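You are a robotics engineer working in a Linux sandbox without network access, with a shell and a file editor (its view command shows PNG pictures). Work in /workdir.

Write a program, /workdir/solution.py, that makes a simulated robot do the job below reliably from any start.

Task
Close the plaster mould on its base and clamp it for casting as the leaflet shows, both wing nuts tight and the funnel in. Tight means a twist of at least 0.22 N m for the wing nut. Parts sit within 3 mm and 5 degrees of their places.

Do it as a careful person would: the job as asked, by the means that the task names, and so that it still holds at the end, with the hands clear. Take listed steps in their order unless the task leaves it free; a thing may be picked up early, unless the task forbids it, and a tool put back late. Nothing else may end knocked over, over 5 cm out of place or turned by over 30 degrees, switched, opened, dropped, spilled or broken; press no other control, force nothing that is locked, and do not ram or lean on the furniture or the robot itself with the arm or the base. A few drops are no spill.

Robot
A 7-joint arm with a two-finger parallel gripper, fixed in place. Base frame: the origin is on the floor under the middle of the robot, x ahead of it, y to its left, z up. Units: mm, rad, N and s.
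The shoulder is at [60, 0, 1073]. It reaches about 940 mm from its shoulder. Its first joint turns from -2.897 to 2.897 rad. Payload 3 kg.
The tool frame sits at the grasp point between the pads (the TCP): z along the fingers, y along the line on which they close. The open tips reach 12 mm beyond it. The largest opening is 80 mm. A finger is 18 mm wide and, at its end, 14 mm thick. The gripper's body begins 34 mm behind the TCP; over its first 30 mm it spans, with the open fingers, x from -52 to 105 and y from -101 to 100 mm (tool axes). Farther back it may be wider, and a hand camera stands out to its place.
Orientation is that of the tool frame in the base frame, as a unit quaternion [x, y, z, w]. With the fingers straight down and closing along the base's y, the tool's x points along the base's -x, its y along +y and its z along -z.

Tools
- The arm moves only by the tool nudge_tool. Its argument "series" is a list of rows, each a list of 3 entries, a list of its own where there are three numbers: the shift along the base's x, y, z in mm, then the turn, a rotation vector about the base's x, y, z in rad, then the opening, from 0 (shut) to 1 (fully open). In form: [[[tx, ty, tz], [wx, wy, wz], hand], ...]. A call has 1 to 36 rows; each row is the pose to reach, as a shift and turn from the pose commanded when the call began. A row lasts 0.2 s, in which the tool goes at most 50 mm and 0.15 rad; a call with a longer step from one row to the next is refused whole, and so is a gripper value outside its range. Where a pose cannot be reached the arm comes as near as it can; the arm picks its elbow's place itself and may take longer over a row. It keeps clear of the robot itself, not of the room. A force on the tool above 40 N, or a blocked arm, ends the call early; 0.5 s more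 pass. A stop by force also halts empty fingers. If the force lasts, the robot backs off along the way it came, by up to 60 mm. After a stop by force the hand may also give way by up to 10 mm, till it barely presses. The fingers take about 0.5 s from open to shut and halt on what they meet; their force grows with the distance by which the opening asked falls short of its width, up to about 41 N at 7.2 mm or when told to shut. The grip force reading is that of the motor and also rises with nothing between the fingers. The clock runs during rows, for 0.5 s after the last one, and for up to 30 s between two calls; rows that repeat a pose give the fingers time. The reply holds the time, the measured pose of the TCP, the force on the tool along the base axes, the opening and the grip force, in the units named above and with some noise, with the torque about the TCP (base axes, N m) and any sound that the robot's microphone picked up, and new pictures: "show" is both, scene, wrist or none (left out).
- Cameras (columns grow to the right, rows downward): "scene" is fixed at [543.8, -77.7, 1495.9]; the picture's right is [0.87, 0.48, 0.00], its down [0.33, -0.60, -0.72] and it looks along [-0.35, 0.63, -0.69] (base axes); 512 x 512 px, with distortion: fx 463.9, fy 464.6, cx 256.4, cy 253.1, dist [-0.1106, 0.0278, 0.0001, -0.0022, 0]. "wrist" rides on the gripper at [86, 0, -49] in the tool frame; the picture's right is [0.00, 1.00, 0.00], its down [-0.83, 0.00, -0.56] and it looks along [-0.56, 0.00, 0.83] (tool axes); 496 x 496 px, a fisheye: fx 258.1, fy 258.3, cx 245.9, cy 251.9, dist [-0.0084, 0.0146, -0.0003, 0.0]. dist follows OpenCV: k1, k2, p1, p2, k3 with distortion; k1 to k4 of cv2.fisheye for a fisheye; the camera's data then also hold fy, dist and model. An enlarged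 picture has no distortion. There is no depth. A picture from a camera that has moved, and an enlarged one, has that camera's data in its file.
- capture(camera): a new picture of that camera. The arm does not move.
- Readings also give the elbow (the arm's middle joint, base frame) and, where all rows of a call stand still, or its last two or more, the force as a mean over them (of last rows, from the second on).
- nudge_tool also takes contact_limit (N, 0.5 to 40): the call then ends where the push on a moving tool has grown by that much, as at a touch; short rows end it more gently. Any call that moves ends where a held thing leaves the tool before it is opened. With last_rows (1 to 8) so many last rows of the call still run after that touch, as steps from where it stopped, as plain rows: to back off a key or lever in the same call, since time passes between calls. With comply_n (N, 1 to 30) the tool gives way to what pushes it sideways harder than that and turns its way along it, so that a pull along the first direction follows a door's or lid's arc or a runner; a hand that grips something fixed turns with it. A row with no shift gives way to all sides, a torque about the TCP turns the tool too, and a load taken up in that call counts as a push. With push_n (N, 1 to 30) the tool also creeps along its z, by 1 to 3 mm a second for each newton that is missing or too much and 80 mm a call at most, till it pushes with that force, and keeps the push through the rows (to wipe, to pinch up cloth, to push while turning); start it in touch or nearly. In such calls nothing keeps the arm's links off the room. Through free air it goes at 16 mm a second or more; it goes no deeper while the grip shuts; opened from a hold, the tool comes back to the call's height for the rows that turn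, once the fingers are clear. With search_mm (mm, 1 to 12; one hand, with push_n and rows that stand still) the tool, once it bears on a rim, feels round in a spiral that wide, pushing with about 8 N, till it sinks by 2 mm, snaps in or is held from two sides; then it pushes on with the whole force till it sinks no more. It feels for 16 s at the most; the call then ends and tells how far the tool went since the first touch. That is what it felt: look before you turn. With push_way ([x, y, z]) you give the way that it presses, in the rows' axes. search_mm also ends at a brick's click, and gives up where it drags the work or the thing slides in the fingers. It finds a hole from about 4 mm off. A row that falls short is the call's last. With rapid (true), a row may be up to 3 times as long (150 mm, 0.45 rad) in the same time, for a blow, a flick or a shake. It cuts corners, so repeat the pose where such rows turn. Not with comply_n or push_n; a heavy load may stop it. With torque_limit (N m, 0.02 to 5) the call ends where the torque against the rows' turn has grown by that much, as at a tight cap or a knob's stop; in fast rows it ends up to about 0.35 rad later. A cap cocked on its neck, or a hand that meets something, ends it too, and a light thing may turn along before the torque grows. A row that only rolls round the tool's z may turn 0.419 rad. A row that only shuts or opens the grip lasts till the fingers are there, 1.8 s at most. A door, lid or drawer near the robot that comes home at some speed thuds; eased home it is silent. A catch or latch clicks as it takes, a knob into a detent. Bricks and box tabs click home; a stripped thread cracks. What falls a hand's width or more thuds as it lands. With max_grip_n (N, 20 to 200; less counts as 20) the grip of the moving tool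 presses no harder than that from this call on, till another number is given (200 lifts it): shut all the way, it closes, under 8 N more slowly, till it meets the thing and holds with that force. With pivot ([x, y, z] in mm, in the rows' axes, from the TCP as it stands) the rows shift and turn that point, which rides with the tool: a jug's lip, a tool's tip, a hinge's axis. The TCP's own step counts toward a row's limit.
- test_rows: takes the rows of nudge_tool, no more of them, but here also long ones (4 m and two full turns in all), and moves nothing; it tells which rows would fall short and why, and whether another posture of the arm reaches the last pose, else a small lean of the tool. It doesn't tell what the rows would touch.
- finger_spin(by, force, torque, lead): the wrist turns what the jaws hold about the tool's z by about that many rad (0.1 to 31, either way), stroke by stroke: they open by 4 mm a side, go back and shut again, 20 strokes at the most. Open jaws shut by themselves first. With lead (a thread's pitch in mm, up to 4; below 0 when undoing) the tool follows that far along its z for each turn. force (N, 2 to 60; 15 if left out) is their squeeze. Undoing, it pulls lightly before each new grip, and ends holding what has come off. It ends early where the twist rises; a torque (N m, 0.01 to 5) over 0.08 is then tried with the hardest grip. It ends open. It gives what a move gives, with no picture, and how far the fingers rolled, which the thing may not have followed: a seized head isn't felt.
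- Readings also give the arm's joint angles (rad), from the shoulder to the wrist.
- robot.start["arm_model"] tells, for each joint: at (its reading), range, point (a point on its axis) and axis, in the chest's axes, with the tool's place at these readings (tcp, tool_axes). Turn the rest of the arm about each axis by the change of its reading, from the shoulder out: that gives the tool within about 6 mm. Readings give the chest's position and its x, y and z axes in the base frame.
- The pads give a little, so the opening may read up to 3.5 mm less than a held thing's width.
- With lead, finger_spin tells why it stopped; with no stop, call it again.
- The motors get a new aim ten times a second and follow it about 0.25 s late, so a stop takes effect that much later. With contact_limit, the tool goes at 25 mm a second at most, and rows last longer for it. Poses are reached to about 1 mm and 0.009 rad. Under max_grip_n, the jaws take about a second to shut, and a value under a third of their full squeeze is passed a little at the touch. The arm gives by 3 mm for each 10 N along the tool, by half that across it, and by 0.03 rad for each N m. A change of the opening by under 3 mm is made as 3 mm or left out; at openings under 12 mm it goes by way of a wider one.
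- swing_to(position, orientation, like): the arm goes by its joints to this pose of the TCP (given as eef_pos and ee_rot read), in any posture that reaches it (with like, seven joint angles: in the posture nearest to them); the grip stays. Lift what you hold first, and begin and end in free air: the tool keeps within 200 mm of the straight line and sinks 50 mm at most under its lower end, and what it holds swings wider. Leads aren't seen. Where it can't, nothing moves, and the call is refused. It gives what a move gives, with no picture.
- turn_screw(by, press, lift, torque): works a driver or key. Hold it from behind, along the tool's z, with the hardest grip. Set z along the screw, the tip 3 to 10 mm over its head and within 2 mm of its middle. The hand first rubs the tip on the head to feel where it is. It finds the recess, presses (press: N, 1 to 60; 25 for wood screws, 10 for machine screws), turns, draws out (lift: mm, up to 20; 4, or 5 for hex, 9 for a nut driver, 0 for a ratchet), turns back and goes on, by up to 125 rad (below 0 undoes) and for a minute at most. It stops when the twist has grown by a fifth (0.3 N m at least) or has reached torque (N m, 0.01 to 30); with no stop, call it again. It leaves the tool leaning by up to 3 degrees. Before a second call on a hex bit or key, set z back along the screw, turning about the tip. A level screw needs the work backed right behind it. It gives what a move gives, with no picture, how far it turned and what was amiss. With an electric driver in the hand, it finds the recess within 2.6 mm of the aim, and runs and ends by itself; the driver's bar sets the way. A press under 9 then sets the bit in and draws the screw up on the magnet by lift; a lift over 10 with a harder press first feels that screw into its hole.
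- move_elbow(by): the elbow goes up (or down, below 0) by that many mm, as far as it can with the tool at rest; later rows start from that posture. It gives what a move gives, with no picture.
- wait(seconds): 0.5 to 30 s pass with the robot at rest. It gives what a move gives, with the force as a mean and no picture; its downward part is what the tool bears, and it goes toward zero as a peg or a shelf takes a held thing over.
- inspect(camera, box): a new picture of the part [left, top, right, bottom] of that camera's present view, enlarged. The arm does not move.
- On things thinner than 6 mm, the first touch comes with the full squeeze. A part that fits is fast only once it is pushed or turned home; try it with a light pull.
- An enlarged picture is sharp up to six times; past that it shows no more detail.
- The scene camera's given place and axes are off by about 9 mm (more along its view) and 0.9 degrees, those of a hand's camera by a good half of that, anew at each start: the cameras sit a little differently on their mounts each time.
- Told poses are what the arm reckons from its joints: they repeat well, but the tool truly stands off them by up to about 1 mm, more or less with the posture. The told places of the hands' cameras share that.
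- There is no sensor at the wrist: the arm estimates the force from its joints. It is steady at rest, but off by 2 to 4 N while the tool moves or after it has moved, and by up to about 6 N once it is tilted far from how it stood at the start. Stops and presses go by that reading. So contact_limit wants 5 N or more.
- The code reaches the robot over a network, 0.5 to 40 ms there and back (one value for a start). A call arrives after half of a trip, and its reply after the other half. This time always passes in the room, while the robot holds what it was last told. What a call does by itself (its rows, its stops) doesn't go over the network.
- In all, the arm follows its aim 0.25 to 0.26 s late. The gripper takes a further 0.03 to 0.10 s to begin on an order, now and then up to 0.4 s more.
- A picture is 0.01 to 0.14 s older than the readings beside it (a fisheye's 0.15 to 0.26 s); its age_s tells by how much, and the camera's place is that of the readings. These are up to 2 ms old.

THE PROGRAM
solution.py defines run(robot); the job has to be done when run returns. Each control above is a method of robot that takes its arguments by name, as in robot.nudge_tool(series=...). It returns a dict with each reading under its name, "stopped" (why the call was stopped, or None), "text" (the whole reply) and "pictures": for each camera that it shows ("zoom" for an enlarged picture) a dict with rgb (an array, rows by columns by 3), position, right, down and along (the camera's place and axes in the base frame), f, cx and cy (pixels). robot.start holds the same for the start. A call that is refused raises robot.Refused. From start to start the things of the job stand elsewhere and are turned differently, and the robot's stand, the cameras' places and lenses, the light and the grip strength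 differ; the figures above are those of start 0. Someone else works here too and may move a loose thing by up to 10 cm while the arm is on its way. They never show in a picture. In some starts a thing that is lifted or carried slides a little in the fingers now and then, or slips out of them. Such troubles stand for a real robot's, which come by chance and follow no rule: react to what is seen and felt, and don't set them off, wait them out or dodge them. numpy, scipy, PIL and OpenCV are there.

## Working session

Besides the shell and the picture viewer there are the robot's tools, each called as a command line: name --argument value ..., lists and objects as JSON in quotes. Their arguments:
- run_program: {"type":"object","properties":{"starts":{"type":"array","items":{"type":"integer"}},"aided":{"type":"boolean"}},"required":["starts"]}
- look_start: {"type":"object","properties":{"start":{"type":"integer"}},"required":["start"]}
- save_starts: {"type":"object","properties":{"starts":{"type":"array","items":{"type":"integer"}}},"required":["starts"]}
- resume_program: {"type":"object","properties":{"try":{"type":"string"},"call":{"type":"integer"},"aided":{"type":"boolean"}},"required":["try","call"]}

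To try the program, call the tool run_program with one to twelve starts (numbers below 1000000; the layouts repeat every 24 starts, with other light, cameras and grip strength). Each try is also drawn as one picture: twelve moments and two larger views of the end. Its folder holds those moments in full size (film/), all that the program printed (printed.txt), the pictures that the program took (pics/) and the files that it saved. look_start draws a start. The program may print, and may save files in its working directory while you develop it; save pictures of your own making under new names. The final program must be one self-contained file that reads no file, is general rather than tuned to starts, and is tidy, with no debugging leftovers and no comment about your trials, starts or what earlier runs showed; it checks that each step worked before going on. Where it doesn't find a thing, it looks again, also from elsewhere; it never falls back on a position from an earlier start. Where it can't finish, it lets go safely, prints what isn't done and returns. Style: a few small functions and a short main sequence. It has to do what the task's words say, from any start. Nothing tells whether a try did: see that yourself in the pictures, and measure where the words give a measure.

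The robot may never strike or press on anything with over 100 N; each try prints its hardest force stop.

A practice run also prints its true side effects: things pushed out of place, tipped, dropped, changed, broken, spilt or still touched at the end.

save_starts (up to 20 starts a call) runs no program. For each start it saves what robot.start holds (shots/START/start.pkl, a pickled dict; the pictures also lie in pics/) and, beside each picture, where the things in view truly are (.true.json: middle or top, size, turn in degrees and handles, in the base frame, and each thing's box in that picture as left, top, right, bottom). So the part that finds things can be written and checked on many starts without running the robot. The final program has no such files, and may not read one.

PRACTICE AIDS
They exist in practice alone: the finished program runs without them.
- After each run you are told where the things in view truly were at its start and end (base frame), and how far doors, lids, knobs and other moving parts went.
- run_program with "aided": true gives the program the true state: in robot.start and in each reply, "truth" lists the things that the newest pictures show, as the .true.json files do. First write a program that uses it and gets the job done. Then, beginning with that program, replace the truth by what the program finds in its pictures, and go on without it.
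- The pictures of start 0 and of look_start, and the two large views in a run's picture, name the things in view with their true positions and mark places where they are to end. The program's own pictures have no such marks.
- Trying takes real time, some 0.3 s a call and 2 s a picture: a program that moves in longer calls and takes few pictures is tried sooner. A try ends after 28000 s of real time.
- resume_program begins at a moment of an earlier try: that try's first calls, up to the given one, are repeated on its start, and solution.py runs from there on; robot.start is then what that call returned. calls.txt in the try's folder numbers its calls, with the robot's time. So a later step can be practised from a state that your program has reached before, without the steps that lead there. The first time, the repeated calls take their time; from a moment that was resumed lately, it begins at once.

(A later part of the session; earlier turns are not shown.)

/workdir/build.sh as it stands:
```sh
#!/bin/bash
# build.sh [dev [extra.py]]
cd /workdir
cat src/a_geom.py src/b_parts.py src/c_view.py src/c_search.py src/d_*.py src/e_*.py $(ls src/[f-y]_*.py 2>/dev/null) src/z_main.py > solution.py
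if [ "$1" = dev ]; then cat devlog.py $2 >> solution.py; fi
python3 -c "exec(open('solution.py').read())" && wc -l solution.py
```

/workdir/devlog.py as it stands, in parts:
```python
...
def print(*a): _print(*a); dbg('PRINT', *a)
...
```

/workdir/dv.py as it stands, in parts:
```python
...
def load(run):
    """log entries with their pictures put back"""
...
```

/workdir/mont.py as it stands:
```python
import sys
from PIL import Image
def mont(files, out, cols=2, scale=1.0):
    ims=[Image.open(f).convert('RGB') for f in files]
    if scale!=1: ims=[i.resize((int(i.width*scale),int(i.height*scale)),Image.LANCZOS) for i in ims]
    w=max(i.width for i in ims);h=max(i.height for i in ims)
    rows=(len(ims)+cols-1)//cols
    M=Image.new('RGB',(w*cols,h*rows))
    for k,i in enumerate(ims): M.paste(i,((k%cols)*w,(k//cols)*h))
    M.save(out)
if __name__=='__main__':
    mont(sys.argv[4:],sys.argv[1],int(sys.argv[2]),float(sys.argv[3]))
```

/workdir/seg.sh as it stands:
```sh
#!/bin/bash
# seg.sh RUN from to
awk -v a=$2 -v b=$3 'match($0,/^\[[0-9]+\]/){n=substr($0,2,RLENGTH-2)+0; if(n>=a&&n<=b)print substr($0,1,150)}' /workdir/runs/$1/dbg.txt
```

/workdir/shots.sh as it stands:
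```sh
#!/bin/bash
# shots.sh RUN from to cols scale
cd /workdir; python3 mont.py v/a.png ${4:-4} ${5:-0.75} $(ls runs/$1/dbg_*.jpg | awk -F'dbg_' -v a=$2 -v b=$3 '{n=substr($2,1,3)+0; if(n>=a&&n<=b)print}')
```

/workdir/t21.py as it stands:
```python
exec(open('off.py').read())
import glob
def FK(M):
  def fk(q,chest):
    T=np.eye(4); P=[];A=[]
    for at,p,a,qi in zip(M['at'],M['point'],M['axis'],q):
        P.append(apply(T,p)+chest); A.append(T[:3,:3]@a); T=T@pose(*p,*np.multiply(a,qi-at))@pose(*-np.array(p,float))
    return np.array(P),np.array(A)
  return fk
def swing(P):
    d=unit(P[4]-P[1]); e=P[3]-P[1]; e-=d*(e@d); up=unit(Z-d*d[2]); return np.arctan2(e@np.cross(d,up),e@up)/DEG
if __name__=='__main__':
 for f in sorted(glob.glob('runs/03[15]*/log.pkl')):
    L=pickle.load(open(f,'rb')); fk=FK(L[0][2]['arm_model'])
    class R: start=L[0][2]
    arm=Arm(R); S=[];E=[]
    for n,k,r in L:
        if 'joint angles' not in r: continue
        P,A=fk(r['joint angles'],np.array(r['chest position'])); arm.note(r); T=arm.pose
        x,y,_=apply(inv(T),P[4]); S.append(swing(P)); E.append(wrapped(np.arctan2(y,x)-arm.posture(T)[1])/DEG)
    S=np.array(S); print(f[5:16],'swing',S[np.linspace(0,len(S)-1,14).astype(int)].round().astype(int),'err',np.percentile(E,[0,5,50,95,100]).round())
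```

```bash
cd /workdir && cat > el.py <<'E'
exec(open('/workdir/t21.py').read().split("if __name__")[0])
for run in sys.argv[1:]:
  L=pickle.load(open(f'runs/{run}/log.pkl','rb')); fk=FK(L[0][2]['arm_model'])
  for i,(n,k,r) in enumerate(L):
    if 'leant' in r.get('text',''): print(run,i,[l for l in r['text'].split('\n') if 'leant' in l])
    if n=='swing_to':
        print(run,i,[(-round(swing(fk(L[j][2]['joint angles'],np.array(r['chest position']))[0])),L[j][2]['eef_pos'],L[j][2]['time']) for j in (i-1,i,i+1)],r['stopped'],r['text'].split('\n')[-1])
E
python3 el.py 039_start45 039_start51 039_start16; for s in 45 51 16; do ./seg.sh 039_start$s 19 70 | grep -v "^\[19\] fit"; done
```

```text
039_start45 21 [(-29, [468.2, 732.6, 1049.7], 79.3), (-37, [468.6, 732.4, 1049.8], 80.4), (-34, [467.7, 732.8, 818.6], 82.3)] None chest axes: [[1.0, 0.0, 0.0], [0.0, 1.0, 0.0], [0.0, 0.0, 1.0]]
039_start16 21 [(-14, [397.9, 766.5, 1049.8], 75.6), (-14, [397.9, 766.5, 1049.9], 76.5), (-19, [398.3, 766.6, 818.5], 78.4)] None chest axes: [[1.0, 0.0, 0.0], [0.0, 1.0, 0.0], [0.0, 0.0, 1.0]]
[19] PICK plug cost 5.2 lean 18 w 48 [-66.8 129.5   0.8] yaw 91.4 tilt 24.5 room 9 spare 9 twist 167 swing -38
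[23] fit plug 1 0.86 [-72.9 134.4 -19.1] yaw -0.0 tilt 0.0 
[24] fit plug 1 0.86 [-73.7 135.4 -18.6] yaw -0.0 tilt 0.0 
[30] PUT plug [ 160. -120.  -18.] yaw -72.4 tilt 0.0 tool [ 156.4 -120.2    0.8] yaw 2.6 tilt 24.2 room 12
[35] grasp plug [-0.4 -0.3 -0.1] [-1.3  0.3 -0.1] 0.80 w 46.9 
[40] PICK plug cost 0.0 lean 0 w 48 [ 159.8 -120.    -3.5] yaw 32.6 tilt 0.0 room 12 spare 222 twist 122 swing 0
[44] fit plug 1 0.81 [ 159.2 -119.4  -18.4] yaw -72.4 tilt 0.0 
[45] fit plug 1 0.81 [ 159.1 -119.4  -18.4] yaw -72.4 tilt 0.0 
[54] grasp plug [-0.1 -0.   0.3] [0.1 0.4 0. ] 0.82 w 46.9 
[54] measure base  0.90 by [0.3 0.1 0.2] [0.  0.  0.1]  
[56] lower True [ 0.6  0.4 -0.2] [-0.1, -1.9, 9.2]
[57] grasp plug [-0.1  0.   0. ] [ 0.   0.2 -0. ] 0.87 w 46.9 
[63] measure base  0.93 by [-0.3  0.1  0. ] [-0.   0.1 -0.1]  
[63] measure plug  0.85 by [-0.3 -0.1 -0.2] [ 0.2 -0.1  0. ] [ 0.3  0.3 -0.4] yaw 104.8 tilt 0.3 
[63] PRINT 9 left
[63] cpu 60
[19] PICK plug cost 1.5 lean 0 w 48 [-91.3 166.   -1.9] yaw 45.0 tilt 12.0 room 13 spare 11 twist 123 swing 0
[23] fit plug 1 0.88 [-91.2 167.2 -19.3] yaw -0.0 tilt 0.0 
[24] fit plug 1 0.89 [-91.4 167.6 -18.5] yaw -0.0 tilt 0.0 
[28] PUT plug [-160.  100.  -18.] yaw -0.0 tilt 0.0 tool [-160.   100.    -1.9] yaw 45.0 tilt 12.0 room 10
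[33] grasp plug [ 0.4 -0.1 -0. ] [0.1 0.2 0. ] 0.87 w 47.1 
[38] PICK plug cost 0.0 lean 0 w 48 [-159.7  100.9   -3.5] yaw 15.0 tilt 0.0 room 13 spare 36 twist 87 swing 0
[42] fit plug 1 0.85 [-160.   100.7  -18.3] yaw -0.0 tilt 0.0 
[43] fit plug 1 0.86 [-160.   100.7  -18.3] yaw -0.0 tilt 0.0 
[52] grasp plug [ 0.6 -0.1  0.4] [-0.3 -0.2  0. ] 0.81 w 46.9 
[52] measure base  0.87 by [ 0.  -0.3  0.3] [-0.1  0.1 -0.2]  
[54] lower True [ 0.  -0.2 -0.4] [0.1, 0.1, 3.3]
[55] grasp plug [-0.1  0.   0. ] [-0.  0.  0.] 0.87 w 46.9 
[61] measure base  0.91 by [-0.2  0.5 -0.1] [0.1 0.  0.1]  
[61] measure plug  0.88 by [-0.1 -0.6 -0.1] [-0.2 -0.1 -0. ] [ 0.1 -0.6 -0.6] yaw 15.0 tilt 0.2 
[61] PRINT 9 left
[61] cpu 25
[19] PICK plug cost 4.0 lean 2 w 48 [-102.   147.1    3.7] yaw -17.1 tilt 34.4 room 6 spare 1 twist 51 swing -15
[23] fit plug 1 0.85 [-104.   155.6  -19.3] yaw -0.0 tilt 0.0 
[24] fit plug 1 0.83 [-104.3  156.3  -18. ] yaw -0.0 tilt 0.0 
[30] PUT plug [300. 100. -18.] yaw -1.7 tilt 0.0 tool [303.6  98.9   3.7] yaw -16.7 tilt 34.4 room 6
[35] grasp plug [ 0.5 -0.1  0.6] [-0.1 -0.2  0. ] 0.92 w 46.5 
[40] PICK plug cost 0.0 lean 0 w 48 [300.6 100.6  -3.5] yaw -1.7 tilt 0.0 room 30 spare 49 twist 95 swing 0
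[44] fit plug 1 0.87 [300.3 100.1 -18.4] yaw -1.7 tilt 0.0 
[45] fit plug 1 0.87 [300.3 100.1 -18.4] yaw -1.7 tilt 0.0 
[54] grasp plug [-0.  -0.1  0.1] [-0.1  0.1  0. ] 0.83 w 47.2 
[54] measure base  0.90 by [ 0.3 -0.1 -0. ] [-0.1  0.1  0. ]  
[56] lower True [-0.   0.3 -0.2] [-0.9, 0.7, 1.1]
[57] grasp plug [-0.1  0.  -0. ] [ 0. -0. -0.] 0.89 w 47.2 
[63] measure base  0.91 by [-0.2  0.8  0.2] [ 0.  -0.  -0.1]  
[63] measure plug  0.85 by [-0.2 -0.6 -0. ] [ 0.1 -0.  -0. ] [-0.1 -0.4 -0.1] yaw 30.2 tilt 0.2 
[63] PRINT 9 left
[63] cpu 47
```

```bash
cd /workdir && for r in runs/018* runs/024* runs/031* runs/035*; do [ -f $r/dbg.txt ] && awk -v r=${r#runs/} '/PICK/{k=$3; if($3=="mould"||$3=="wing")k=$4} /slipped|left the tool/{if($0~/PRINT/)s=1} s&&/ANYHOW/&&$0!~/reach 160|reach 420/{sub(/.*score/,""); print r,k,$0; s=0}' $r/dbg.txt; done | cut -c1-120; cat t1.py | head -40; ls -d runs/0[12]* | tr '\n' ' '
```

```text
024_start30 half  0.75 next 0.49 [197.9  77.5 -18.7] yaw 159.9 tilt 0.1 10s 
031_start14 half  0.80 next 0.56 [172.3  38.7 -18.7] yaw -34.9 tilt 0.1 41s 
from off import *
import time, off
def fake_pick(cell, thing, g):
    A = thing.pose @ g.start; print('   PICK', thing.kind.name, f'cost {g.cost:.1f} lean {apart(g.start, g.tool)[1]:.0f} w {g.width}', rel(cell, A @ DOWN), 'room %.0f' % cell.room(A, g.opening, [thing])); thing.grip = g; cell.last = thing; return True
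def fake_put(cell, thing, goal):
    print('   PUT', rel(cell, goal), 'tool', rel(cell, goal @ thing.grip.tool @ DOWN)); thing.put(pose(z=TABLE - lowest(thing.kind.shape, righted(goal))) @ righted(goal) if tilt(goal) < (thing.kind.rocks + 1) * DEG else pose(z=TABLE - lowest(thing.kind.shape, goal)) @ goal)
class Done(Exception): pass
def fake_seat(cell, thing, step, place):
    thing.put(cell.base.pose @ (pose(z=-8) if step.kind is nut else np.eye(4)) @ place, cell.base); thing.step = step; raise Done
def fake_free(cell):
    thing = cell.last; sp = free_spots(cell, thing)[0]; thing.put(pose(*sp) @ stood(thing.kind.shape, thing.pose)); print('   PUT (fished)', rel(cell, thing.pose))
off.free_hand = fake_free
off.pick_up, off.put_down, off.seat = fake_pick, fake_put, fake_seat
def dry(c, quiet=False):
    for _ in range(18):
        if not steps_left(c): return True
        step = steps_left(c)[0]; t = time.time()
        try: bring(c, [t for t in c.loose() if t.kind is step.kind], step)
        except Done: pass
        except Trouble as e: print('   TROUBLE', e); return False
        if time.time() - t > 8: print('   took %.0f' % (time.time() - t))
if __name__ == '__main__':
    for run in sys.argv[1:]:
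        S = pickle.load(open(f'runs/{run}/states.pkl', 'rb')); call = min(k for k, s in S.items() if s and len(s['things']) == 13)
        print(run, call); dry(offline(run, call))
runs/010_start11 runs/010_start2 runs/010_start4 runs/011_start11 runs/012_start11 runs/013_start11 runs/014_start11 runs/015_start11 runs/016_start11 runs/017_start2 runs/017_start6 runs/017_start9 runs/018_start0 runs/018_start1 runs/018_start10 runs/018_start3 runs/018_start4 runs/018_start5 runs/018_start6 runs/018_start7 runs/018_start8 runs/018_start9 runs/019_start9 runs/020_start9 runs/021_start9 runs/022_start9 runs/023_start9 runs/024_start24 runs/024_start25 runs/024_start28 runs/024_start29 runs/024_start30 runs/024_start32 runs/024_start34 runs/026_start28 runs/026_start32 runs/026_start49 runs/026_start51 runs/027_start32 runs/028_start32 runs/029_start49 
```

```bash
cd /workdir && for r in runs/018* runs/024* runs/026* runs/031* runs/035*; do [ -f $r/dbg.txt ] && grep -H "PRINT Trouble\|ANYHOW" $r/dbg.txt | grep -v "reach 160\|reach 420" | sed 's/runs\///; s/\/dbg.txt//' | cut -c1-135 | head -7; done | grep -v "start21\|start23\|035_start23"
```

```text
024_start28:[43] ANYHOW yoke 3 reach 44 score 0.51 next 0.48 [210.6  93.3 -22.6] yaw -156.3 tilt 1.5 11s 
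024_start28:[49] ANYHOW yoke 3 reach 44 score 0.56 next 0.48 [211.   91.8 -24.7] yaw -155.2 tilt 1.5 11s 
024_start28:[55] ANYHOW yoke 3 reach 44 score 0.59 next 0.49 [211.1  93.1 -22.4] yaw -155.9 tilt 2.0 12s 
024_start28:[73] ANYHOW yoke 3 reach 44 score 0.52 next 0.51 [229.2 102.8 -22.3] yaw 24.5 tilt 26.0 10s 
024_start28:[79] ANYHOW yoke 3 reach 44 score 0.57 next 0.49 [210.9  93.5 -22.5] yaw -155.8 tilt 1.3 11s 
024_start28:[85] ANYHOW yoke 3 reach 44 score 0.52 next 0.45 [207.4  92.6 -22.3] yaw 24.5 tilt 3.5 8s 
024_start28:[85] PRINT Trouble: the yoke is not found.
024_start30:[80] PRINT Trouble: the part slipped out of the fingers.
024_start30:[95] ANYHOW mould half 3 reach 53 score 0.75 next 0.49 [197.9  77.5 -18.7] yaw 159.9 tilt 0.1 10s 
024_start32:[2] PRINT Trouble: the arm did not get through (the arm fell short).
024_start32:[4] PRINT Trouble: the arm did not get through (the arm fell short).
024_start32:[6] PRINT Trouble: the arm did not get through (the arm fell short).
026_start28:[28] PRINT Trouble: the part slipped out of the fingers.
026_start28:[42] ANYHOW plug 3 reach 33 score 0.95 next 0.88 [-0.4  0.1 17.7] yaw 125.0 tilt 179.9 3s | true off [-0.1  0.4 -3.4] tilt 
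026_start28:[48] PRINT Trouble: the plug was not taken up.
026_start28:[60] ANYHOW plug 3 reach 33 score 0.85 next 0.80 [-0.4  0.1 17. ] yaw -55.0 tilt 180.0 3s | true off [-0.1  0.4 -4.1] tilt 
026_start28:[87] ANYHOW plug 3 reach 33 score 0.95 next 0.89 [-180.4 -119.8   -0.5] yaw 175.0 tilt 179.9 4s | true off [-0.2  0.  -3.6]
026_start28:[93] PRINT Trouble: the plug was not taken up.
026_start28:[106] ANYHOW plug 3 reach 33 score 0.96 next 0.89 [-180.2 -119.9   -0.2] yaw 175.1 tilt 179.9 5s | true off [-0.1 -0.2 -3.3
026_start32:[43] PRINT Trouble: the part slipped out of the fingers.
026_start32:[58] ANYHOW plug 3 reach 33 score 0.84 next 0.46 [-293.7   80.6  -18.7] yaw 45.0 tilt 0.3 3s | true off [-0.2 -0.6 -1.7] ti
026_start32:[170] PRINT Trouble: the part slipped out of the fingers.
026_start32:[185] ANYHOW yoke 3 reach 44 score 0.82 next 0.59 [169.6   8.5 -20.8] yaw -67.7 tilt 0.1 10s | true off [-0.2 -0.7 -1.1] ti
026_start32:[194] PRINT Trouble: the part slipped out of the fingers.
026_start32:[209] ANYHOW yoke 3 reach 44 score 0.82 next 0.56 [187.1 145.8 -12.1] yaw -178.1 tilt 89.7 10s | true off [ 0.6 -0.2 -0.9] 
026_start32:[237] PRINT Trouble: the part slipped out of the fingers.
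026_start49:[28] PRINT Trouble: the part slipped out of the fingers.
026_start49:[42] ANYHOW plug 3 reach 33 score 0.32 next 0.32 [-62.7 107.7   3.6] yaw -34.5 tilt 92.5 4s | true off [-1.6 -0.6  0. ] til
026_start49:[48] ANYHOW plug 3 reach 33 score 0.31 next 0.28 [  9.9 208.9 128.5] yaw 135.8 tilt 89.6 2s | true off [142.1  21.7 125.4] 
026_start49:[54] ANYHOW plug 3 reach 33 score 0.23 next 0.23 [ 1.5 -0.1  1. ] yaw 0.0 tilt 5.8 2s | true off [ -22.5 -119.5    8.3] til
026_start49:[72] ANYHOW plug 3 reach 33 score 0.30 next 0.30 [-61.  106.9   5.5] yaw -46.0 tilt 91.5 3s | true off [-1.1 -0.3  2.1] til
026_start49:[78] ANYHOW plug 3 reach 33 score 0.24 next 0.24 [-67.3  74.5 128.9] yaw -84.8 tilt 91.6 1s | true off [-26.  -12.3 125.4] 
026_start49:[84] ANYHOW plug 3 reach 33 score 0.30 next 0.28 [ 86.7 187.1 129.5] yaw -72.7 tilt 90.2 1s | true off [161.4 -43.3 126.3] 
026_start51:[28] PRINT Trouble: the part slipped out of the fingers.
026_start51:[44] ANYHOW plug 3 reach 33 score 0.77 next 0.41 [-140.3  118.4  -19.1] yaw 89.9 tilt 0.1 4s | true off [-0.4  0.6 -1.5] ti
026_start51:[124] PRINT Trouble: the part slipped out of the fingers.
026_start51:[139] ANYHOW yoke 3 reach 44 score 0.82 next 0.55 [216.  -73.6 -19. ] yaw -93.3 tilt 0.2 9s | true off [-0.4  0.8 -0.8] til
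026_start51:[149] PRINT Trouble: the part slipped out of the fingers.
026_start51:[164] ANYHOW yoke 3 reach 44 score 0.85 next 0.62 [170.3  84.2 -18.4] yaw -46.4 tilt 0.4 9s | true off [ 0.   0.4 -0.3] til
026_start51:[209] PRINT Trouble: the part slipped out of the fingers.
031_start12:[206] PRINT Trouble: the base is not seen where it was.
031_start12:[226] PRINT Trouble: the base is not seen where it was.
031_start12:[283] PRINT Trouble: the wing nut is not seen on its stud.
031_start12:[295] ANYHOW wing nut 3 reach 27 score 0.78 next 0.39 [-81.5 -43.2 146. ] yaw -107.0 tilt 1.6 11s 
031_start12:[304] PRINT Trouble: the wing nut was not taken up.
031_start12:[316] ANYHOW wing nut 3 reach 27 score 0.75 next 0.44 [-81.7 -44.7 145.6] yaw -106.2 tilt 1.7 11s 
031_start12:[325] PRINT Trouble: the wing nut was not taken up.
031_start14:[45] PRINT Trouble: the part slipped out of the fingers.
031_start14:[59] ANYHOW mould half 3 reach 53 score 0.80 next 0.56 [172.3  38.7 -18.7] yaw -34.9 tilt 0.1 41s 
031_start16:[64] PRINT Trouble: there is no way to take the plug.
031_start16:[76] ANYHOW plug 3 reach 33 score 0.73 next 0.35 [-104.2  155.4  -19.2] yaw 45.0 tilt 0.3 13s 
031_start16:[76] PRINT Trouble: there is no way to take the plug.
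031_start16:[88] ANYHOW plug 3 reach 33 score 0.90 next 0.73 [-104.1  155.7  -17.8] yaw 45.0 tilt 0.4 12s 
031_start16:[88] PRINT Trouble: there is no way to take the plug.
031_start16:[100] ANYHOW plug 3 reach 33 score 0.70 next 0.37 [-104.2  155.6  -17.9] yaw 45.0 tilt 0.6 12s 
031_start16:[100] PRINT Trouble: there is no way to take the plug.
```

```bash
cd /workdir && nproc && (ls -d runs/018_start* runs/031_start* runs/035_start1[89] runs/035_start2[012] runs/038_start23 runs/026_start* | sed 's/runs\///' | grep -v "026_start\(28\|32\|49\|51\)" | OMP_NUM_THREADS=1 timeout 560 xargs -P 4 -I{} sh -c 'python3 t1.py {} > /tmp/dry_{}.txt 2>&1'); for f in /tmp/dry_*.txt; do echo "$(basename $f .txt | cut -c5-) picks $(grep -c PICK $f) $(grep 'TROUBLE\|took\|fished\|Error' $f | cut -c1-30 | tr -s ' \n' ' ')"; done
```

```text
2
018_start0 picks 13  took 22 
018_start1 picks 10 
018_start10 picks 12 
018_start3 picks 13 
018_start4 picks 14 
018_start5 picks 14 
018_start6 picks 12 
018_start7 picks 12 
018_start8 picks 13 
018_start9 picks 12 
031_start12 picks 13  took 9 
031_start13 picks 13  took 12 
031_start14 picks 13 
031_start15 picks 12 
031_start16 picks 13  PUT (fished) [300. 100. -18 took 47 
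031_start17 picks 11 
035_start18 picks 13  took 16 PUT (fished) [-180. -100. took 51 
035_start19 picks 11  took 38 
035_start20 picks 11 
035_start21 picks 14  PUT (fished) [ 160. -120. took 67 
035_start22 picks 13  PUT (fished) [-320. -100. took 41 
038_start23 picks 13 
```

```bash
cd /workdir && ./build.sh dev
```

```text
1651 solution.py
```

run_program --starts '[261,263,252,256,242,251,243,249]'

```text
start 261: the program ran to its end; ended at 1436 s after 673 calls; force stops 0; side effects: none; picture: runs/040_start261/film.png
truly, at the start (base frame, mm): plaster foot plug middle [474.0, 748.0, 761.0], turned -156.0 degrees; plaster mould half middle [314.0, 835.0, 802.0], turned -41.0 degrees; plaster mould half middle [599.0, 554.0, 802.0], turned -125.0 degrees; mould yoke middle [536.0, 399.0, 773.0], turned -161.0 degrees; mould yoke middle [634.0, 423.0, 773.0], turned 48.0 degrees; plaster collar middle [169.0, 707.0, 763.0], turned 161.0 degrees; clamp bar middle [275.0, 566.0, 758.0], turned 136.0 degrees; slip funnel middle [244.0, 764.0, 788.0], turned 131.0 degrees; wing nut middle [285.0, 717.0, 791.0], turned 41.0 degrees; wing nut middle [317.0, 681.0, 791.0], turned 41.0 degrees; red picture tile middle [693.0, 177.0, 757.0], turned 140.0 degrees
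truly, at the end (base frame, mm): plaster mould half middle [445.0, 615.0, 820.0], turned -46.0 degrees; plaster mould half middle [417.0, 589.0, 820.0], turned 135.0 degrees; mould yoke middle [403.0, 630.0, 864.0], turned 135.0 degrees; mould yoke middle [460.0, 573.0, 864.0], turned 135.0 degrees; plaster collar middle [432.0, 601.0, 881.0], turned 135.0 degrees; clamp bar middle [430.0, 601.0, 902.0], turned -45.0 degrees; slip funnel middle [432.0, 602.0, 918.0], turned -46.0 degrees; wing nut middle [486.0, 546.0, 921.0], turned 86.0 degrees; wing nut middle [377.0, 657.0, 921.0], turned -108.0 degrees; casting base middle [431.0, 601.0, 835.0], turned -45.0 degrees; funnel rest middle [277.0, 726.0, 768.0], turned -49.0 degrees; leaflet middle [651.0, 844.0, 883.0], turned -55.0 degrees
truly, parts that move: spares box back clip turns from 0 (shut) to 120 (open) degrees: 0 at the start, 0 to 0 on the way, 0 at the end; tool box back clip turns from 0 (shut) to 120 (open) degrees: 0 at the start, 0 to 0 on the way, 0 at the end
Trouble: the part slipped out of the fingers.
Trouble: the part slipped out of the fingers.
Trouble: the part slipped out of the fingers.
Trouble: the base is not seen.
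Trouble: the part slipped out of the fingers.
The mould is closed and clamped, and the funnel is in.

start 263: the program ran to its end; ended at 992 s after 482 calls; force stops 0; side effects: none; picture: runs/040_start263/film.png
truly, at the start (base frame, mm): plaster foot plug middle [275.0, 759.0, 761.0], turned -24.0 degrees; plaster mould half middle [83.0, 856.0, 802.0], turned -37.0 degrees; plaster mould half middle [480.0, 384.0, 802.0], turned 37.0 degrees; mould yoke middle [349.0, 398.0, 773.0], turned 168.0 degrees; mould yoke middle [414.0, 506.0, 773.0], turned 56.0 degrees; plaster collar middle [-26.0, 639.0, 763.0], turned 22.0 degrees; clamp bar middle [130.0, 492.0, 758.0], turned -49.0 degrees; slip funnel middle [11.0, 784.0, 788.0], turned 132.0 degrees; wing nut middle [52.0, 738.0, 791.0], turned 42.0 degrees; wing nut middle [85.0, 702.0, 791.0], turned 42.0 degrees; casting base middle [219.0, 601.0, 835.0], turned -45.0 degrees; blue picture tile middle [544.0, 247.0, 757.0], turned -140.0 degrees
truly, at the end (base frame, mm): plaster mould half middle [232.0, 615.0, 820.0], turned -45.0 degrees; plaster mould half middle [206.0, 588.0, 820.0], turned 135.0 degrees; mould yoke middle [190.0, 631.0, 864.0], turned 135.0 degrees; mould yoke middle [247.0, 573.0, 864.0], turned 135.0 degrees; plaster collar middle [219.0, 601.0, 881.0], turned -24.0 degrees; clamp bar middle [220.0, 601.0, 902.0], turned -46.0 degrees; slip funnel middle [219.0, 602.0, 918.0], turned -20.0 degrees; wing nut middle [164.0, 656.0, 921.0], turned 92.0 degrees; wing nut middle [274.0, 545.0, 921.0], turned 77.0 degrees; casting base middle [219.0, 601.0, 835.0], turned -45.0 degrees; funnel rest middle [45.0, 747.0, 768.0], turned -48.0 degrees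; leaflet middle [450.0, 839.0, 883.0], turned -35.0 degrees
truly, parts that move: spares box back clip turns from 0 (shut) to 120 (open) degrees: 0 at the start, 0 to 0 on the way, 0 at the end; tool box back clip turns from 0 (shut) to 120 (open) degrees: 0 at the start, 0 to 0 on the way, 0 at the end
Trouble: the part slipped out of the fingers.
The mould is closed and clamped, and the funnel is in.

start 252: the program ran to its end; ended at 971 s after 462 calls; force stops 0; side effects: none; picture: runs/040_start252/film.png
truly, at the start (base frame, mm): plaster foot plug middle [456.0, 412.0, 761.0], turned -40.0 degrees; plaster mould half middle [314.0, 833.0, 802.0], turned -75.0 degrees; plaster mould half middle [694.0, 499.0, 802.0], turned -9.0 degrees; mould yoke middle [580.0, 545.0, 773.0], turned 117.0 degrees; mould yoke middle [541.0, 299.0, 773.0], turned 11.0 degrees; plaster collar middle [191.0, 712.0, 763.0], turned 139.0 degrees; clamp bar middle [336.0, 495.0, 758.0], turned -33.0 degrees; slip funnel middle [227.0, 789.0, 788.0], turned 138.0 degrees; wing nut middle [273.0, 748.0, 791.0], turned 48.0 degrees; wing nut middle [309.0, 715.0, 791.0], turned 48.0 degrees; casting base middle [431.0, 601.0, 835.0], turned -45.0 degrees; funnel rest middle [264.0, 756.0, 768.0], turned -42.0 degrees
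truly, at the end (base frame, mm): plaster mould half middle [444.0, 614.0, 820.0], turned -45.0 degrees; plaster mould half middle [417.0, 589.0, 820.0], turned 135.0 degrees; mould yoke middle [401.0, 631.0, 864.0], turned 135.0 degrees; mould yoke middle [459.0, 572.0, 864.0], turned 135.0 degrees; plaster collar middle [431.0, 602.0, 881.0], turned 64.0 degrees; clamp bar middle [430.0, 601.0, 902.0], turned -45.0 degrees; slip funnel middle [430.0, 602.0, 918.0], turned 134.0 degrees; wing nut middle [376.0, 657.0, 921.0], turned 75.0 degrees; wing nut middle [485.0, 545.0, 921.0], turned -102.0 degrees; casting base middle [431.0, 601.0, 835.0], turned -46.0 degrees; funnel rest middle [264.0, 755.0, 768.0], turned -42.0 degrees; leaflet middle [654.0, 811.0, 883.0], turned -52.0 degrees
truly, parts that move: spares box back clip turns from 0 (shut) to 120 (open) degrees: 0 at the start, 0 to 0 on the way, 0 at the end
The mould is closed and clamped, and the funnel is in.

start 256: the program ran to its end; ended at 1156 s after 538 calls; force stops 0; side effects: none; picture: runs/040_start256/film.png
truly, at the start (base frame, mm): plaster foot plug middle [397.0, 785.0, 761.0], turned -106.0 degrees; plaster mould half middle [282.0, 801.0, 802.0], turned -150.0 degrees; plaster mould half middle [569.0, 553.0, 802.0], turned 55.0 degrees; mould yoke middle [344.0, 415.0, 773.0], turned -131.0 degrees; mould yoke middle [453.0, 438.0, 773.0], turned 28.0 degrees; plaster collar middle [121.0, 651.0, 763.0], turned 178.0 degrees; clamp bar middle [566.0, 326.0, 758.0], turned 16.0 degrees; slip funnel middle [132.0, 786.0, 788.0], turned 144.0 degrees; wing nut middle [182.0, 750.0, 791.0], turned 54.0 degrees; wing nut middle [221.0, 721.0,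 791.0], turned 54.0 degrees; casting base middle [361.0, 601.0, 835.0], turned -45.0 degrees; funnel rest middle [173.0, 757.0, 768.0], turned -36.0 degrees
truly, at the end (base frame, mm): plaster mould half middle [374.0, 614.0, 820.0], turned -45.0 degrees; plaster mould half middle [348.0, 587.0, 820.0], turned 135.0 degrees; mould yoke middle [332.0, 631.0, 864.0], turned 134.0 degrees; mould yoke middle [389.0, 573.0, 864.0], turned 134.0 degrees; plaster collar middle [361.0, 602.0, 881.0], turned 88.0 degrees; clamp bar middle [361.0, 601.0, 902.0], turned -46.0 degrees; slip funnel middle [361.0, 601.0, 918.0], turned 144.0 degrees; wing nut middle [306.0, 656.0, 921.0], turned 74.0 degrees; wing nut middle [415.0, 545.0, 921.0], turned 83.0 degrees; casting base middle [361.0, 601.0, 835.0], turned -45.0 degrees; funnel rest middle [189.0, 752.0, 768.0], turned -36.0 degrees; leaflet middle [566.0, 847.0, 883.0], turned -48.0 degrees
truly, parts that move: spares box back clip turns from 0 (shut) to 120 (open) degrees: 0 at the start, 0 to 0 on the way, 0 at the end; rib box back clip turns from 0 (shut) to 120 (open) degrees: 0 at the start, 0 to 0 on the way, 0 at the end
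Trouble: the part slipped out of the fingers.
The mould is closed and clamped, and the funnel is in.

start 242: the program ran to its end; ended at 893 s after 441 calls; force stops 0; side effects: none; picture: runs/040_start242/film.png
truly, at the start (base frame, mm): plaster foot plug middle [437.0, 655.0, 761.0], turned 164.0 degrees; plaster mould half middle [226.0, 834.0, 802.0], turned 44.0 degrees; plaster mould half middle [518.0, 478.0, 802.0], turned -64.0 degrees; mould yoke middle [493.0, 294.0, 773.0], turned -86.0 degrees; mould yoke middle [431.0, 390.0, 773.0], turned 33.0 degrees; plaster collar middle [181.0, 521.0, 763.0], turned 145.0 degrees; clamp bar middle [293.0, 383.0, 758.0], turned -50.0 degrees; slip funnel middle [114.0, 750.0, 788.0], turned 125.0 degrees; wing nut middle [150.0, 700.0, 791.0], turned 35.0 degrees; wing nut middle [178.0, 661.0, 791.0], turned 35.0 degrees; funnel rest middle [143.0, 710.0, 768.0], turned -55.0 degrees; casting base middle [325.0, 566.0, 835.0], turned -45.0 degrees
truly, at the end (base frame, mm): plaster mould half middle [339.0, 580.0, 820.0], turned -45.0 degrees; plaster mould half middle [312.0, 554.0, 820.0], turned 135.0 degrees; mould yoke middle [354.0, 538.0, 864.0], turned -44.0 degrees; mould yoke middle [297.0, 594.0, 864.0], turned 135.0 degrees; plaster collar middle [324.0, 566.0, 881.0], turned 25.0 degrees; clamp bar middle [327.0, 566.0, 902.0], turned -45.0 degrees; slip funnel middle [326.0, 566.0, 918.0], turned -42.0 degrees; wing nut middle [271.0, 621.0, 921.0], turned 75.0 degrees; wing nut middle [381.0, 511.0, 921.0], turned 77.0 degrees; casting base middle [326.0, 566.0, 835.0], turned -45.0 degrees; funnel rest middle [143.0, 709.0, 768.0], turned -55.0 degrees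; leaflet middle [505.0, 824.0, 883.0], turned -45.0 degrees
truly, parts that move: spares box back clip turns from 0 (shut) to 120 (open) degrees: 0 at the start, 0 to 0 on the way, 0 at the end; rib box back clip turns from 0 (shut) to 120 (open) degrees: 0 at the start, 0 to 0 on the way, 0 at the end
The mould is closed and clamped, and the funnel is in.

start 251: the program ran to its end; ended at 967 s after 476 calls; force stops 0; side effects: none; picture: runs/040_start251/film.png
truly, at the start (base frame, mm): plaster foot plug middle [122.0, 555.0, 761.0], turned 153.0 degrees; plaster mould half middle [305.0, 740.0, 802.0], turned -86.0 degrees; plaster mould half middle [584.0, 365.0, 802.0], turned 153.0 degrees; mould yoke middle [415.0, 287.0, 773.0], turned -104.0 degrees; mould yoke middle [506.0, 444.0, 773.0], turned -73.0 degrees; plaster collar middle [107.0, 647.0, 763.0], turned 51.0 degrees; clamp bar middle [262.0, 431.0, 758.0], turned -55.0 degrees; slip funnel middle [134.0, 726.0, 788.0], turned 138.0 degrees; wing nut middle [180.0, 684.0, 791.0], turned 48.0 degrees; wing nut middle [216.0, 651.0, 791.0], turned 48.0 degrees; red picture tile middle [622.0, 106.0, 757.0], turned 140.0 degrees; blue picture tile middle [686.0, 177.0, 757.0], turned -140.0 degrees; orange picture tile middle [693.0, 42.0, 757.0], turned 55.0 degrees; casting base middle [361.0, 530.0, 835.0], turned -45.0 degrees; yellow picture tile middle [820.0, 170.0, 757.0], turned 125.0 degrees
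truly, at the end (base frame, mm): plaster mould half middle [347.0, 518.0, 820.0], turned 135.0 degrees; plaster mould half middle [374.0, 544.0, 820.0], turned -45.0 degrees; mould yoke middle [390.0, 502.0, 864.0], turned 135.0 degrees; mould yoke middle [332.0, 559.0, 864.0], turned -45.0 degrees; plaster collar middle [360.0, 531.0, 881.0], turned -41.0 degrees; clamp bar middle [360.0, 531.0, 902.0], turned 135.0 degrees; slip funnel middle [361.0, 531.0, 918.0], turned 137.0 degrees; wing nut middle [306.0, 586.0, 921.0], turned 71.0 degrees; wing nut middle [415.0, 475.0, 921.0], turned 83.0 degrees; casting base middle [361.0, 530.0, 835.0], turned -45.0 degrees; funnel rest middle [173.0, 693.0, 768.0], turned -41.0 degrees; leaflet middle [500.0, 819.0, 883.0], turned -41.0 degrees
truly, parts that move: spares box back clip turns from 0 (shut) to 120 (open) degrees: 0 at the start, 0 to 0 on the way, 0 at the end; tool box back clip turns from 0 (shut) to 120 (open) degrees: 0 at the start, 0 to 0 on the way, 0 at the end
Trouble: the part slipped out of the fingers.
The mould is closed and clamped, and the funnel is in.

start 243: the program ran to its end; ended at 971 s after 476 calls; force stops 0; side effects: none; picture: runs/040_start243/film.png
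truly, at the start (base frame, mm): plaster foot plug middle [847.0, 162.0, 761.0], turned 70.0 degrees; plaster mould half middle [551.0, 324.0, 802.0], turned -61.0 degrees; plaster mould half middle [712.0, -85.0, 802.0], turned 0.0 degrees; mould yoke middle [589.0, -183.0, 773.0], turned 161.0 degrees; mould yoke middle [807.0, -161.0, 773.0], turned 172.0 degrees; plaster collar middle [837.0, 299.0, 763.0], turned 93.0 degrees; clamp bar middle [528.0, 77.0, 758.0], turned -86.0 degrees; slip funnel middle [670.0, 367.0, 788.0], turned 91.0 degrees; wing nut middle [671.0, 305.0, 791.0], turned 1.0 degrees; wing nut middle [672.0, 257.0, 791.0], turned 1.0 degrees; casting base middle [680.0, 70.0, 835.0], turned -90.0 degrees; funnel rest middle [671.0, 317.0, 768.0], turned -89.0 degrees
truly, at the end (base frame, mm): plaster mould half middle [698.0, 70.0, 820.0], turned -91.0 degrees; plaster mould half middle [661.0, 70.0, 820.0], turned 89.0 degrees; mould yoke middle [680.0, 111.0, 864.0], turned -91.0 degrees; mould yoke middle [679.0, 29.0, 864.0], turned 90.0 degrees; plaster collar middle [680.0, 71.0, 881.0], turned 167.0 degrees; clamp bar middle [679.0, 71.0, 902.0], turned -91.0 degrees; slip funnel middle [679.0, 70.0, 918.0], turned 89.0 degrees; wing nut middle [680.0, 148.0, 921.0], turned 17.0 degrees; wing nut middle [678.0, -8.0, 921.0], turned 8.0 degrees; casting base middle [679.0, 70.0, 835.0], turned -91.0 degrees; funnel rest middle [671.0, 317.0, 768.0], turned -89.0 degrees; leaflet middle [1013.0, 77.0, 883.0], turned -95.0 degrees
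truly, parts that move: spares box back clip turns from 0 (shut) to 120 (open) degrees: 0 at the start, 0 to 0 on the way, 0 at the end; rib box back clip turns from 0 (shut) to 120 (open) degrees: 0 at the start, 0 to 0 on the way, 0 at the end; roller box back clip turns from 0 (shut) to 120 (open) degrees: 0 at the start, 0 to 0 on the way, 0 at the end
Trouble: the pictures of the base do not agree.
The mould is closed and clamped, and the funnel is in.

start 249: the program ran to its end; ended at 887 s after 434 calls; force stops 0; side effects: none; picture: runs/040_start249/film.png
truly, at the start (base frame, mm): plaster foot plug middle [246.0, 605.0, 761.0], turned 90.0 degrees; plaster mould half middle [375.0, 792.0, 802.0], turned -102.0 degrees; plaster mould half middle [557.0, 657.0, 802.0], turned -47.0 degrees; mould yoke middle [623.0, 304.0, 773.0], turned 43.0 degrees; mould yoke middle [567.0, 429.0, 773.0], turned 94.0 degrees; plaster collar middle [143.0, 704.0, 763.0], turned -76.0 degrees; clamp bar middle [368.0, 456.0, 758.0], turned -35.0 degrees; slip funnel middle [261.0, 749.0, 788.0], turned 119.0 degrees; wing nut middle [291.0, 695.0, 791.0], turned 29.0 degrees; wing nut middle [314.0, 653.0, 791.0], turned 29.0 degrees; funnel rest middle [285.0, 706.0, 768.0], turned -61.0 degrees
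truly, at the end (base frame, mm): plaster mould half middle [480.0, 578.0, 820.0], turned -46.0 degrees; plaster mould half middle [453.0, 553.0, 820.0], turned 134.0 degrees; mould yoke middle [495.0, 535.0, 864.0], turned 135.0 degrees; mould yoke middle [438.0, 594.0, 864.0], turned 134.0 degrees; plaster collar middle [466.0, 564.0, 881.0], turned -76.0 degrees; clamp bar middle [466.0, 564.0, 902.0], turned 134.0 degrees; slip funnel middle [467.0, 565.0, 918.0], turned -53.0 degrees; wing nut middle [412.0, 621.0, 921.0], turned 73.0 degrees; wing nut middle [520.0, 509.0, 921.0], turned 81.0 degrees; casting base middle [466.0, 565.0, 835.0], turned -46.0 degrees; funnel rest middle [285.0, 705.0, 768.0], turned -61.0 degrees; leaflet middle [700.0, 765.0, 883.0], turned -51.0 degrees
truly, parts that move: spares box back clip turns from 0 (shut) to 120 (open) degrees: 0 at the start, 0 to 0 on the way, 0 at the end
The mould is closed and clamped, and the funnel is in.
```

```bash
cd /workdir; cat summ.py; python3 el.py $(ls runs | grep ^040); for s in 261 263 256 251 243; do echo == $s; grep -B1 -A0 "PRINT Trouble" runs/040_start$s/dbg.txt | grep -v "^--" | cut -c1-130;  grep "ANYHOW" runs/040_start$s/dbg.txt | cut -c1-130; done
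```

```text
"""summ.py NNN: brief of each try of a run_program call"""
import sys, glob, re
for d in sorted(glob.glob(f'/workdir/runs/{sys.argv[1]}_start*'), key=lambda d: int(d.split('start')[-1])):
    L = open(d + '/dbg.txt').read().split('\n'); print('==', d.split('/')[-1], L[-2])
    for l in L:
        odd = any(k in l for k in ('FAILED', 'ANYHOW', 'DROP', 'PRINT', 'Error', 'Trouble')) or ('stopped' in l and 'torque' not in l)
        m = re.match(r'\[\d+\] grasp .*?\[(.*?)\] \[(.*?)\] (\S+)', l)
        if m: odd = max(abs(float(v)) for v in m[1].split()) > 2.5 or max(abs(float(v)) for v in m[2].split()) > 2 or float(m[3]) < 0.72
        m = re.match(r'\[\d+\] PICK .* cost (\S+)', l)
        if m: odd = float(m[1]) >= 6
        m = re.match(r'\[\d+\] measure base  (\S+) by \[(.*?)\]', l)
        if m: odd = float(m[1]) < .55 or max(abs(float(v)) for v in m[2].split()) > 1.5
        if odd: print('  ', l[:150])
040_start252 309 [(27, [307.1, 712.9, 1049.8], 629.0), (19, [307.1, 712.3, 1050.5], 630.2), (17, [307.5, 712.1, 849.6], 632.0)] None chest axes: [[1.0, 0.0, 0.0], [0.0, 1.0, 0.0], [0.0, 0.0, 1.0]]
040_start256 21 [(-18, [397.9, 765.2, 1050.8], 76.6), (-9, [398.0, 765.1, 1050.6], 77.6), (-14, [397.9, 765.5, 818.7], 79.5)] None chest axes: [[1.0, -0.0001, 0.0], [0.0001, 1.0, 0.0001], [0.0, -0.0001, 1.0]]
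040_start256 334 [(31, [91.8, 764.2, 1050.1], 676.9), (21, [91.3, 764.7, 1050.2], 678.0), (23, [91.6, 764.3, 815.6], 680.0)] None chest axes: [[1.0, 0.0, 0.0], [0.0, 1.0, 0.0], [0.0, 0.0, 1.0]]
040_start261 24 [(-29, [469.5, 722.7, 1049.8], 86.9), (-43, [470.1, 722.6, 1050.0], 88.1), (-42, [469.4, 722.1, 817.6], 90.0)] None chest axes: [[1.0, -0.0001, 0.0], [0.0001, 1.0, 0.0], [0.0, 0.0, 1.0]]
== 261
[157]    stopped: stopped in row 5: the held thing left the tool; the commanded pose is  F [-0.7, 0.1, -1.0] Mz -0.1 [497.0, 464.5
[157] PRINT Trouble: the part slipped out of the fingers.
[182]    stopped: stopped in row 10: the held thing left the tool; the commanded pose is F [-0.8, -0.5, 1.6] Mz -0.07 [570.2, 373.
[182] PRINT Trouble: the part slipped out of the fingers.
[241]    stopped: stopped in row 6: the held thing left the tool; the commanded pose is  F [-2.6, -1.2, -0.7] Mz 0.08 [581.2, 348.
[241] PRINT Trouble: the part slipped out of the fingers.
[348] measure base  0.13 by [-0.4  0.1 -0. ] [-0.   0.  -0.1]  FAILED
[354] PRINT Trouble: the base is not seen.
[506]    stopped: stopped in row 18: the held thing left the tool; the commanded pose is F [-1.8, -2.2, -1.2] Mz -0.03 [253.6, 684
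[506] PRINT Trouble: the part slipped out of the fingers.
[172] ANYHOW yoke 3 reach 44 score 0.85 next 0.47 [198.6 -79.4 -10.8] yaw 44.9 tilt 90.1 7s 
[198] ANYHOW yoke 3 reach 44 score 0.85 next 0.50 [196.  -51.2 -10.9] yaw -143.0 tilt 90.1 10s 
[232] ANYHOW yoke 3 reach 44 score 0.84 next 0.60 [283.1 -40.8 -18.9] yaw -176.7 tilt 0.5 8s 
[256] ANYHOW yoke 3 reach 44 score 0.79 next 0.56 [283.  -40.3 -18.8] yaw -176.8 tilt 0.7 8s 
[520] ANYHOW wing nut 3 reach 27 score 0.81 next 0.49 [-196.1  -70.9  -18.2] yaw -165.0 tilt 0.1 7s 
== 263
[446]    stopped: stopped in row 5: the held thing left the tool; the commanded pose is  F [0.4, -0.8, 0.9] Mz 0.09 [36.0, 761.8, 
[446] PRINT Trouble: the part slipped out of the fingers.
[461] ANYHOW funnel 3 reach 40 score 0.81 next 0.11 [-256.9  -15.7   35.6] yaw 159.1 tilt 0.4 9s 
== 256
[318]    stopped: stopped in row 6: the held thing left the tool; the commanded pose is  F [-0.1, 3.3, 1.1] Mz 0.04 [149.2, 642.6,
[318] PRINT Trouble: the part slipped out of the fingers.
[332] ANYHOW wing nut 3 reach 27 score 0.72 next 0.34 [-275.2  -74.1   -8.6] yaw -172.7 tilt 91.4 10s 
[368] ANYHOW wing nut 3 reach 27 score 0.80 next 0.46 [274.9 -25.9  -9.3] yaw 129.8 tilt 90.0 9s 
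[400] ANYHOW wing nut 3 reach 27 score 0.71 next 0.16 [281.9 -22.6 -18. ] yaw -140.7 tilt 0.1 9s 
== 251
[309]    stopped: stopped in row 5: the held thing left the tool; the commanded pose is  F [-0.8, 0.3, -1.7] Mz -0.1 [214.7, 651.3
[309] PRINT Trouble: the part slipped out of the fingers.
[324] ANYHOW wing nut 3 reach 27 score 0.79 next 0.03 [-187.9  -12.2   12.7] yaw -87.6 tilt 0.9 9s 
== 243
[3] fit base 1 0.72 [679.4  57.5 767.6] yaw -89.8 tilt 0.7 
[13] PRINT Trouble: the pictures of the base do not agree.
```

```bash
cd /workdir && ./seg.sh 040_start261 334 385; ./shots.sh 040_start261 340 356 4 0.8; ./seg.sh 040_start243 0 27 | head -12; ls runs/040_start261/pics | sed -n '1,400p' | grep png | tr '\n' ' ' | cut -c1-10 >/dev/null
```

```text
[336] PICK bar cost 1.5 lean 0 w 38 [-125.8 -136.4   -3.4] yaw 0.4 tilt 0.0 room 16 spare 169 twist 63 swing 0
[340] fit bar 1 0.89 [ -86.4 -135.5  -18.3] yaw 0.5 tilt 0.0 
[341] fit bar 1 0.89 [ -86.4 -135.5  -18.5] yaw 0.5 tilt 0.0 
[348] grasp bar [-0.1 -0.1  0.1] [ 0.  -0.2 -0.1] 0.88 w 37.5 
[348] measure base  0.13 by [-0.4  0.1 -0. ] [-0.   0.  -0.1]  FAILED
[354] PRINT Trouble: the base is not seen.
[356] PUT bar [260.   40.  -18.2] yaw -135.5 tilt 0.0 tool [231.6  12.   -3.5] yaw 44.4 tilt 0.1 room 19
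[361] grasp bar [-0.2 -0.   0.1] [ 0.1 -0.1 -0.1] 0.88 w 37.5 
[366] PICK bar cost 0.0 lean 0 w 38 [259.8  40.2  -3.7] yaw -135.5 tilt 0.0 room 30 spare 57 twist -38 swing 0
[370] fit bar 1 0.86 [259.8  40.1 -18.5] yaw -135.4 tilt 0.0 
[371] fit bar 1 0.86 [259.9  40.2 -18.5] yaw -135.4 tilt 0.0 
[378] grasp bar [ 0.  -0.1 -0.2] [-0.2 -0.1 -0. ] 0.87 w 37.5 
[378] measure base  0.72 by [-0.7 -0.  -0.1] [-0.   0.   0.6]  
[380] lower True [ 0.1  0.4 -0.3] [-3.3, -3.3, 10.2]
[381] grasp bar [ 0.3  0.1 -0.3] [ 0.  -0.3 -0. ] 0.92 w 37.5 
[0] fit base 1 0.74 [677.9  97.2 759.6] yaw 90.4 tilt 0.5 
[3] fit base 1 0.72 [679.6  57.4 767.3] yaw 90.1 tilt 0.7 
[3] fit base 1 0.72 [679.6  57.4 767.2] yaw -89.9 tilt 0.7 
[3] fit base 1 0.72 [679.5  57.5 767.5] yaw 90.1 tilt 0.7 
[3] fit base 1 0.27 [685.5  75.7 752.4] yaw 0.4 tilt 0.8 LOW
[3] fit base 1 0.72 [679.4  57.5 767.6] yaw -89.8 tilt 0.7 
[13] PRINT Trouble: the pictures of the base do not agree.
[13] fit base 1 0.74 [677.9  97.2 759.6] yaw 90.4 tilt 0.5 
[16] fit base 1 0.72 [676.2  63.3 771. ] yaw 90.0 tilt 0.4 
[16] fit base 1 0.24 [641.7  80.2 763.6] yaw 1.7 tilt 1.3 LOW
[16] fit base 1 0.72 [676.1  63.3 771.1] yaw 90.0 tilt 0.3 
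[16] fit base 1 0.30 [683.3  81.4 753. ] yaw 0.0 tilt 0.7 LOW
```

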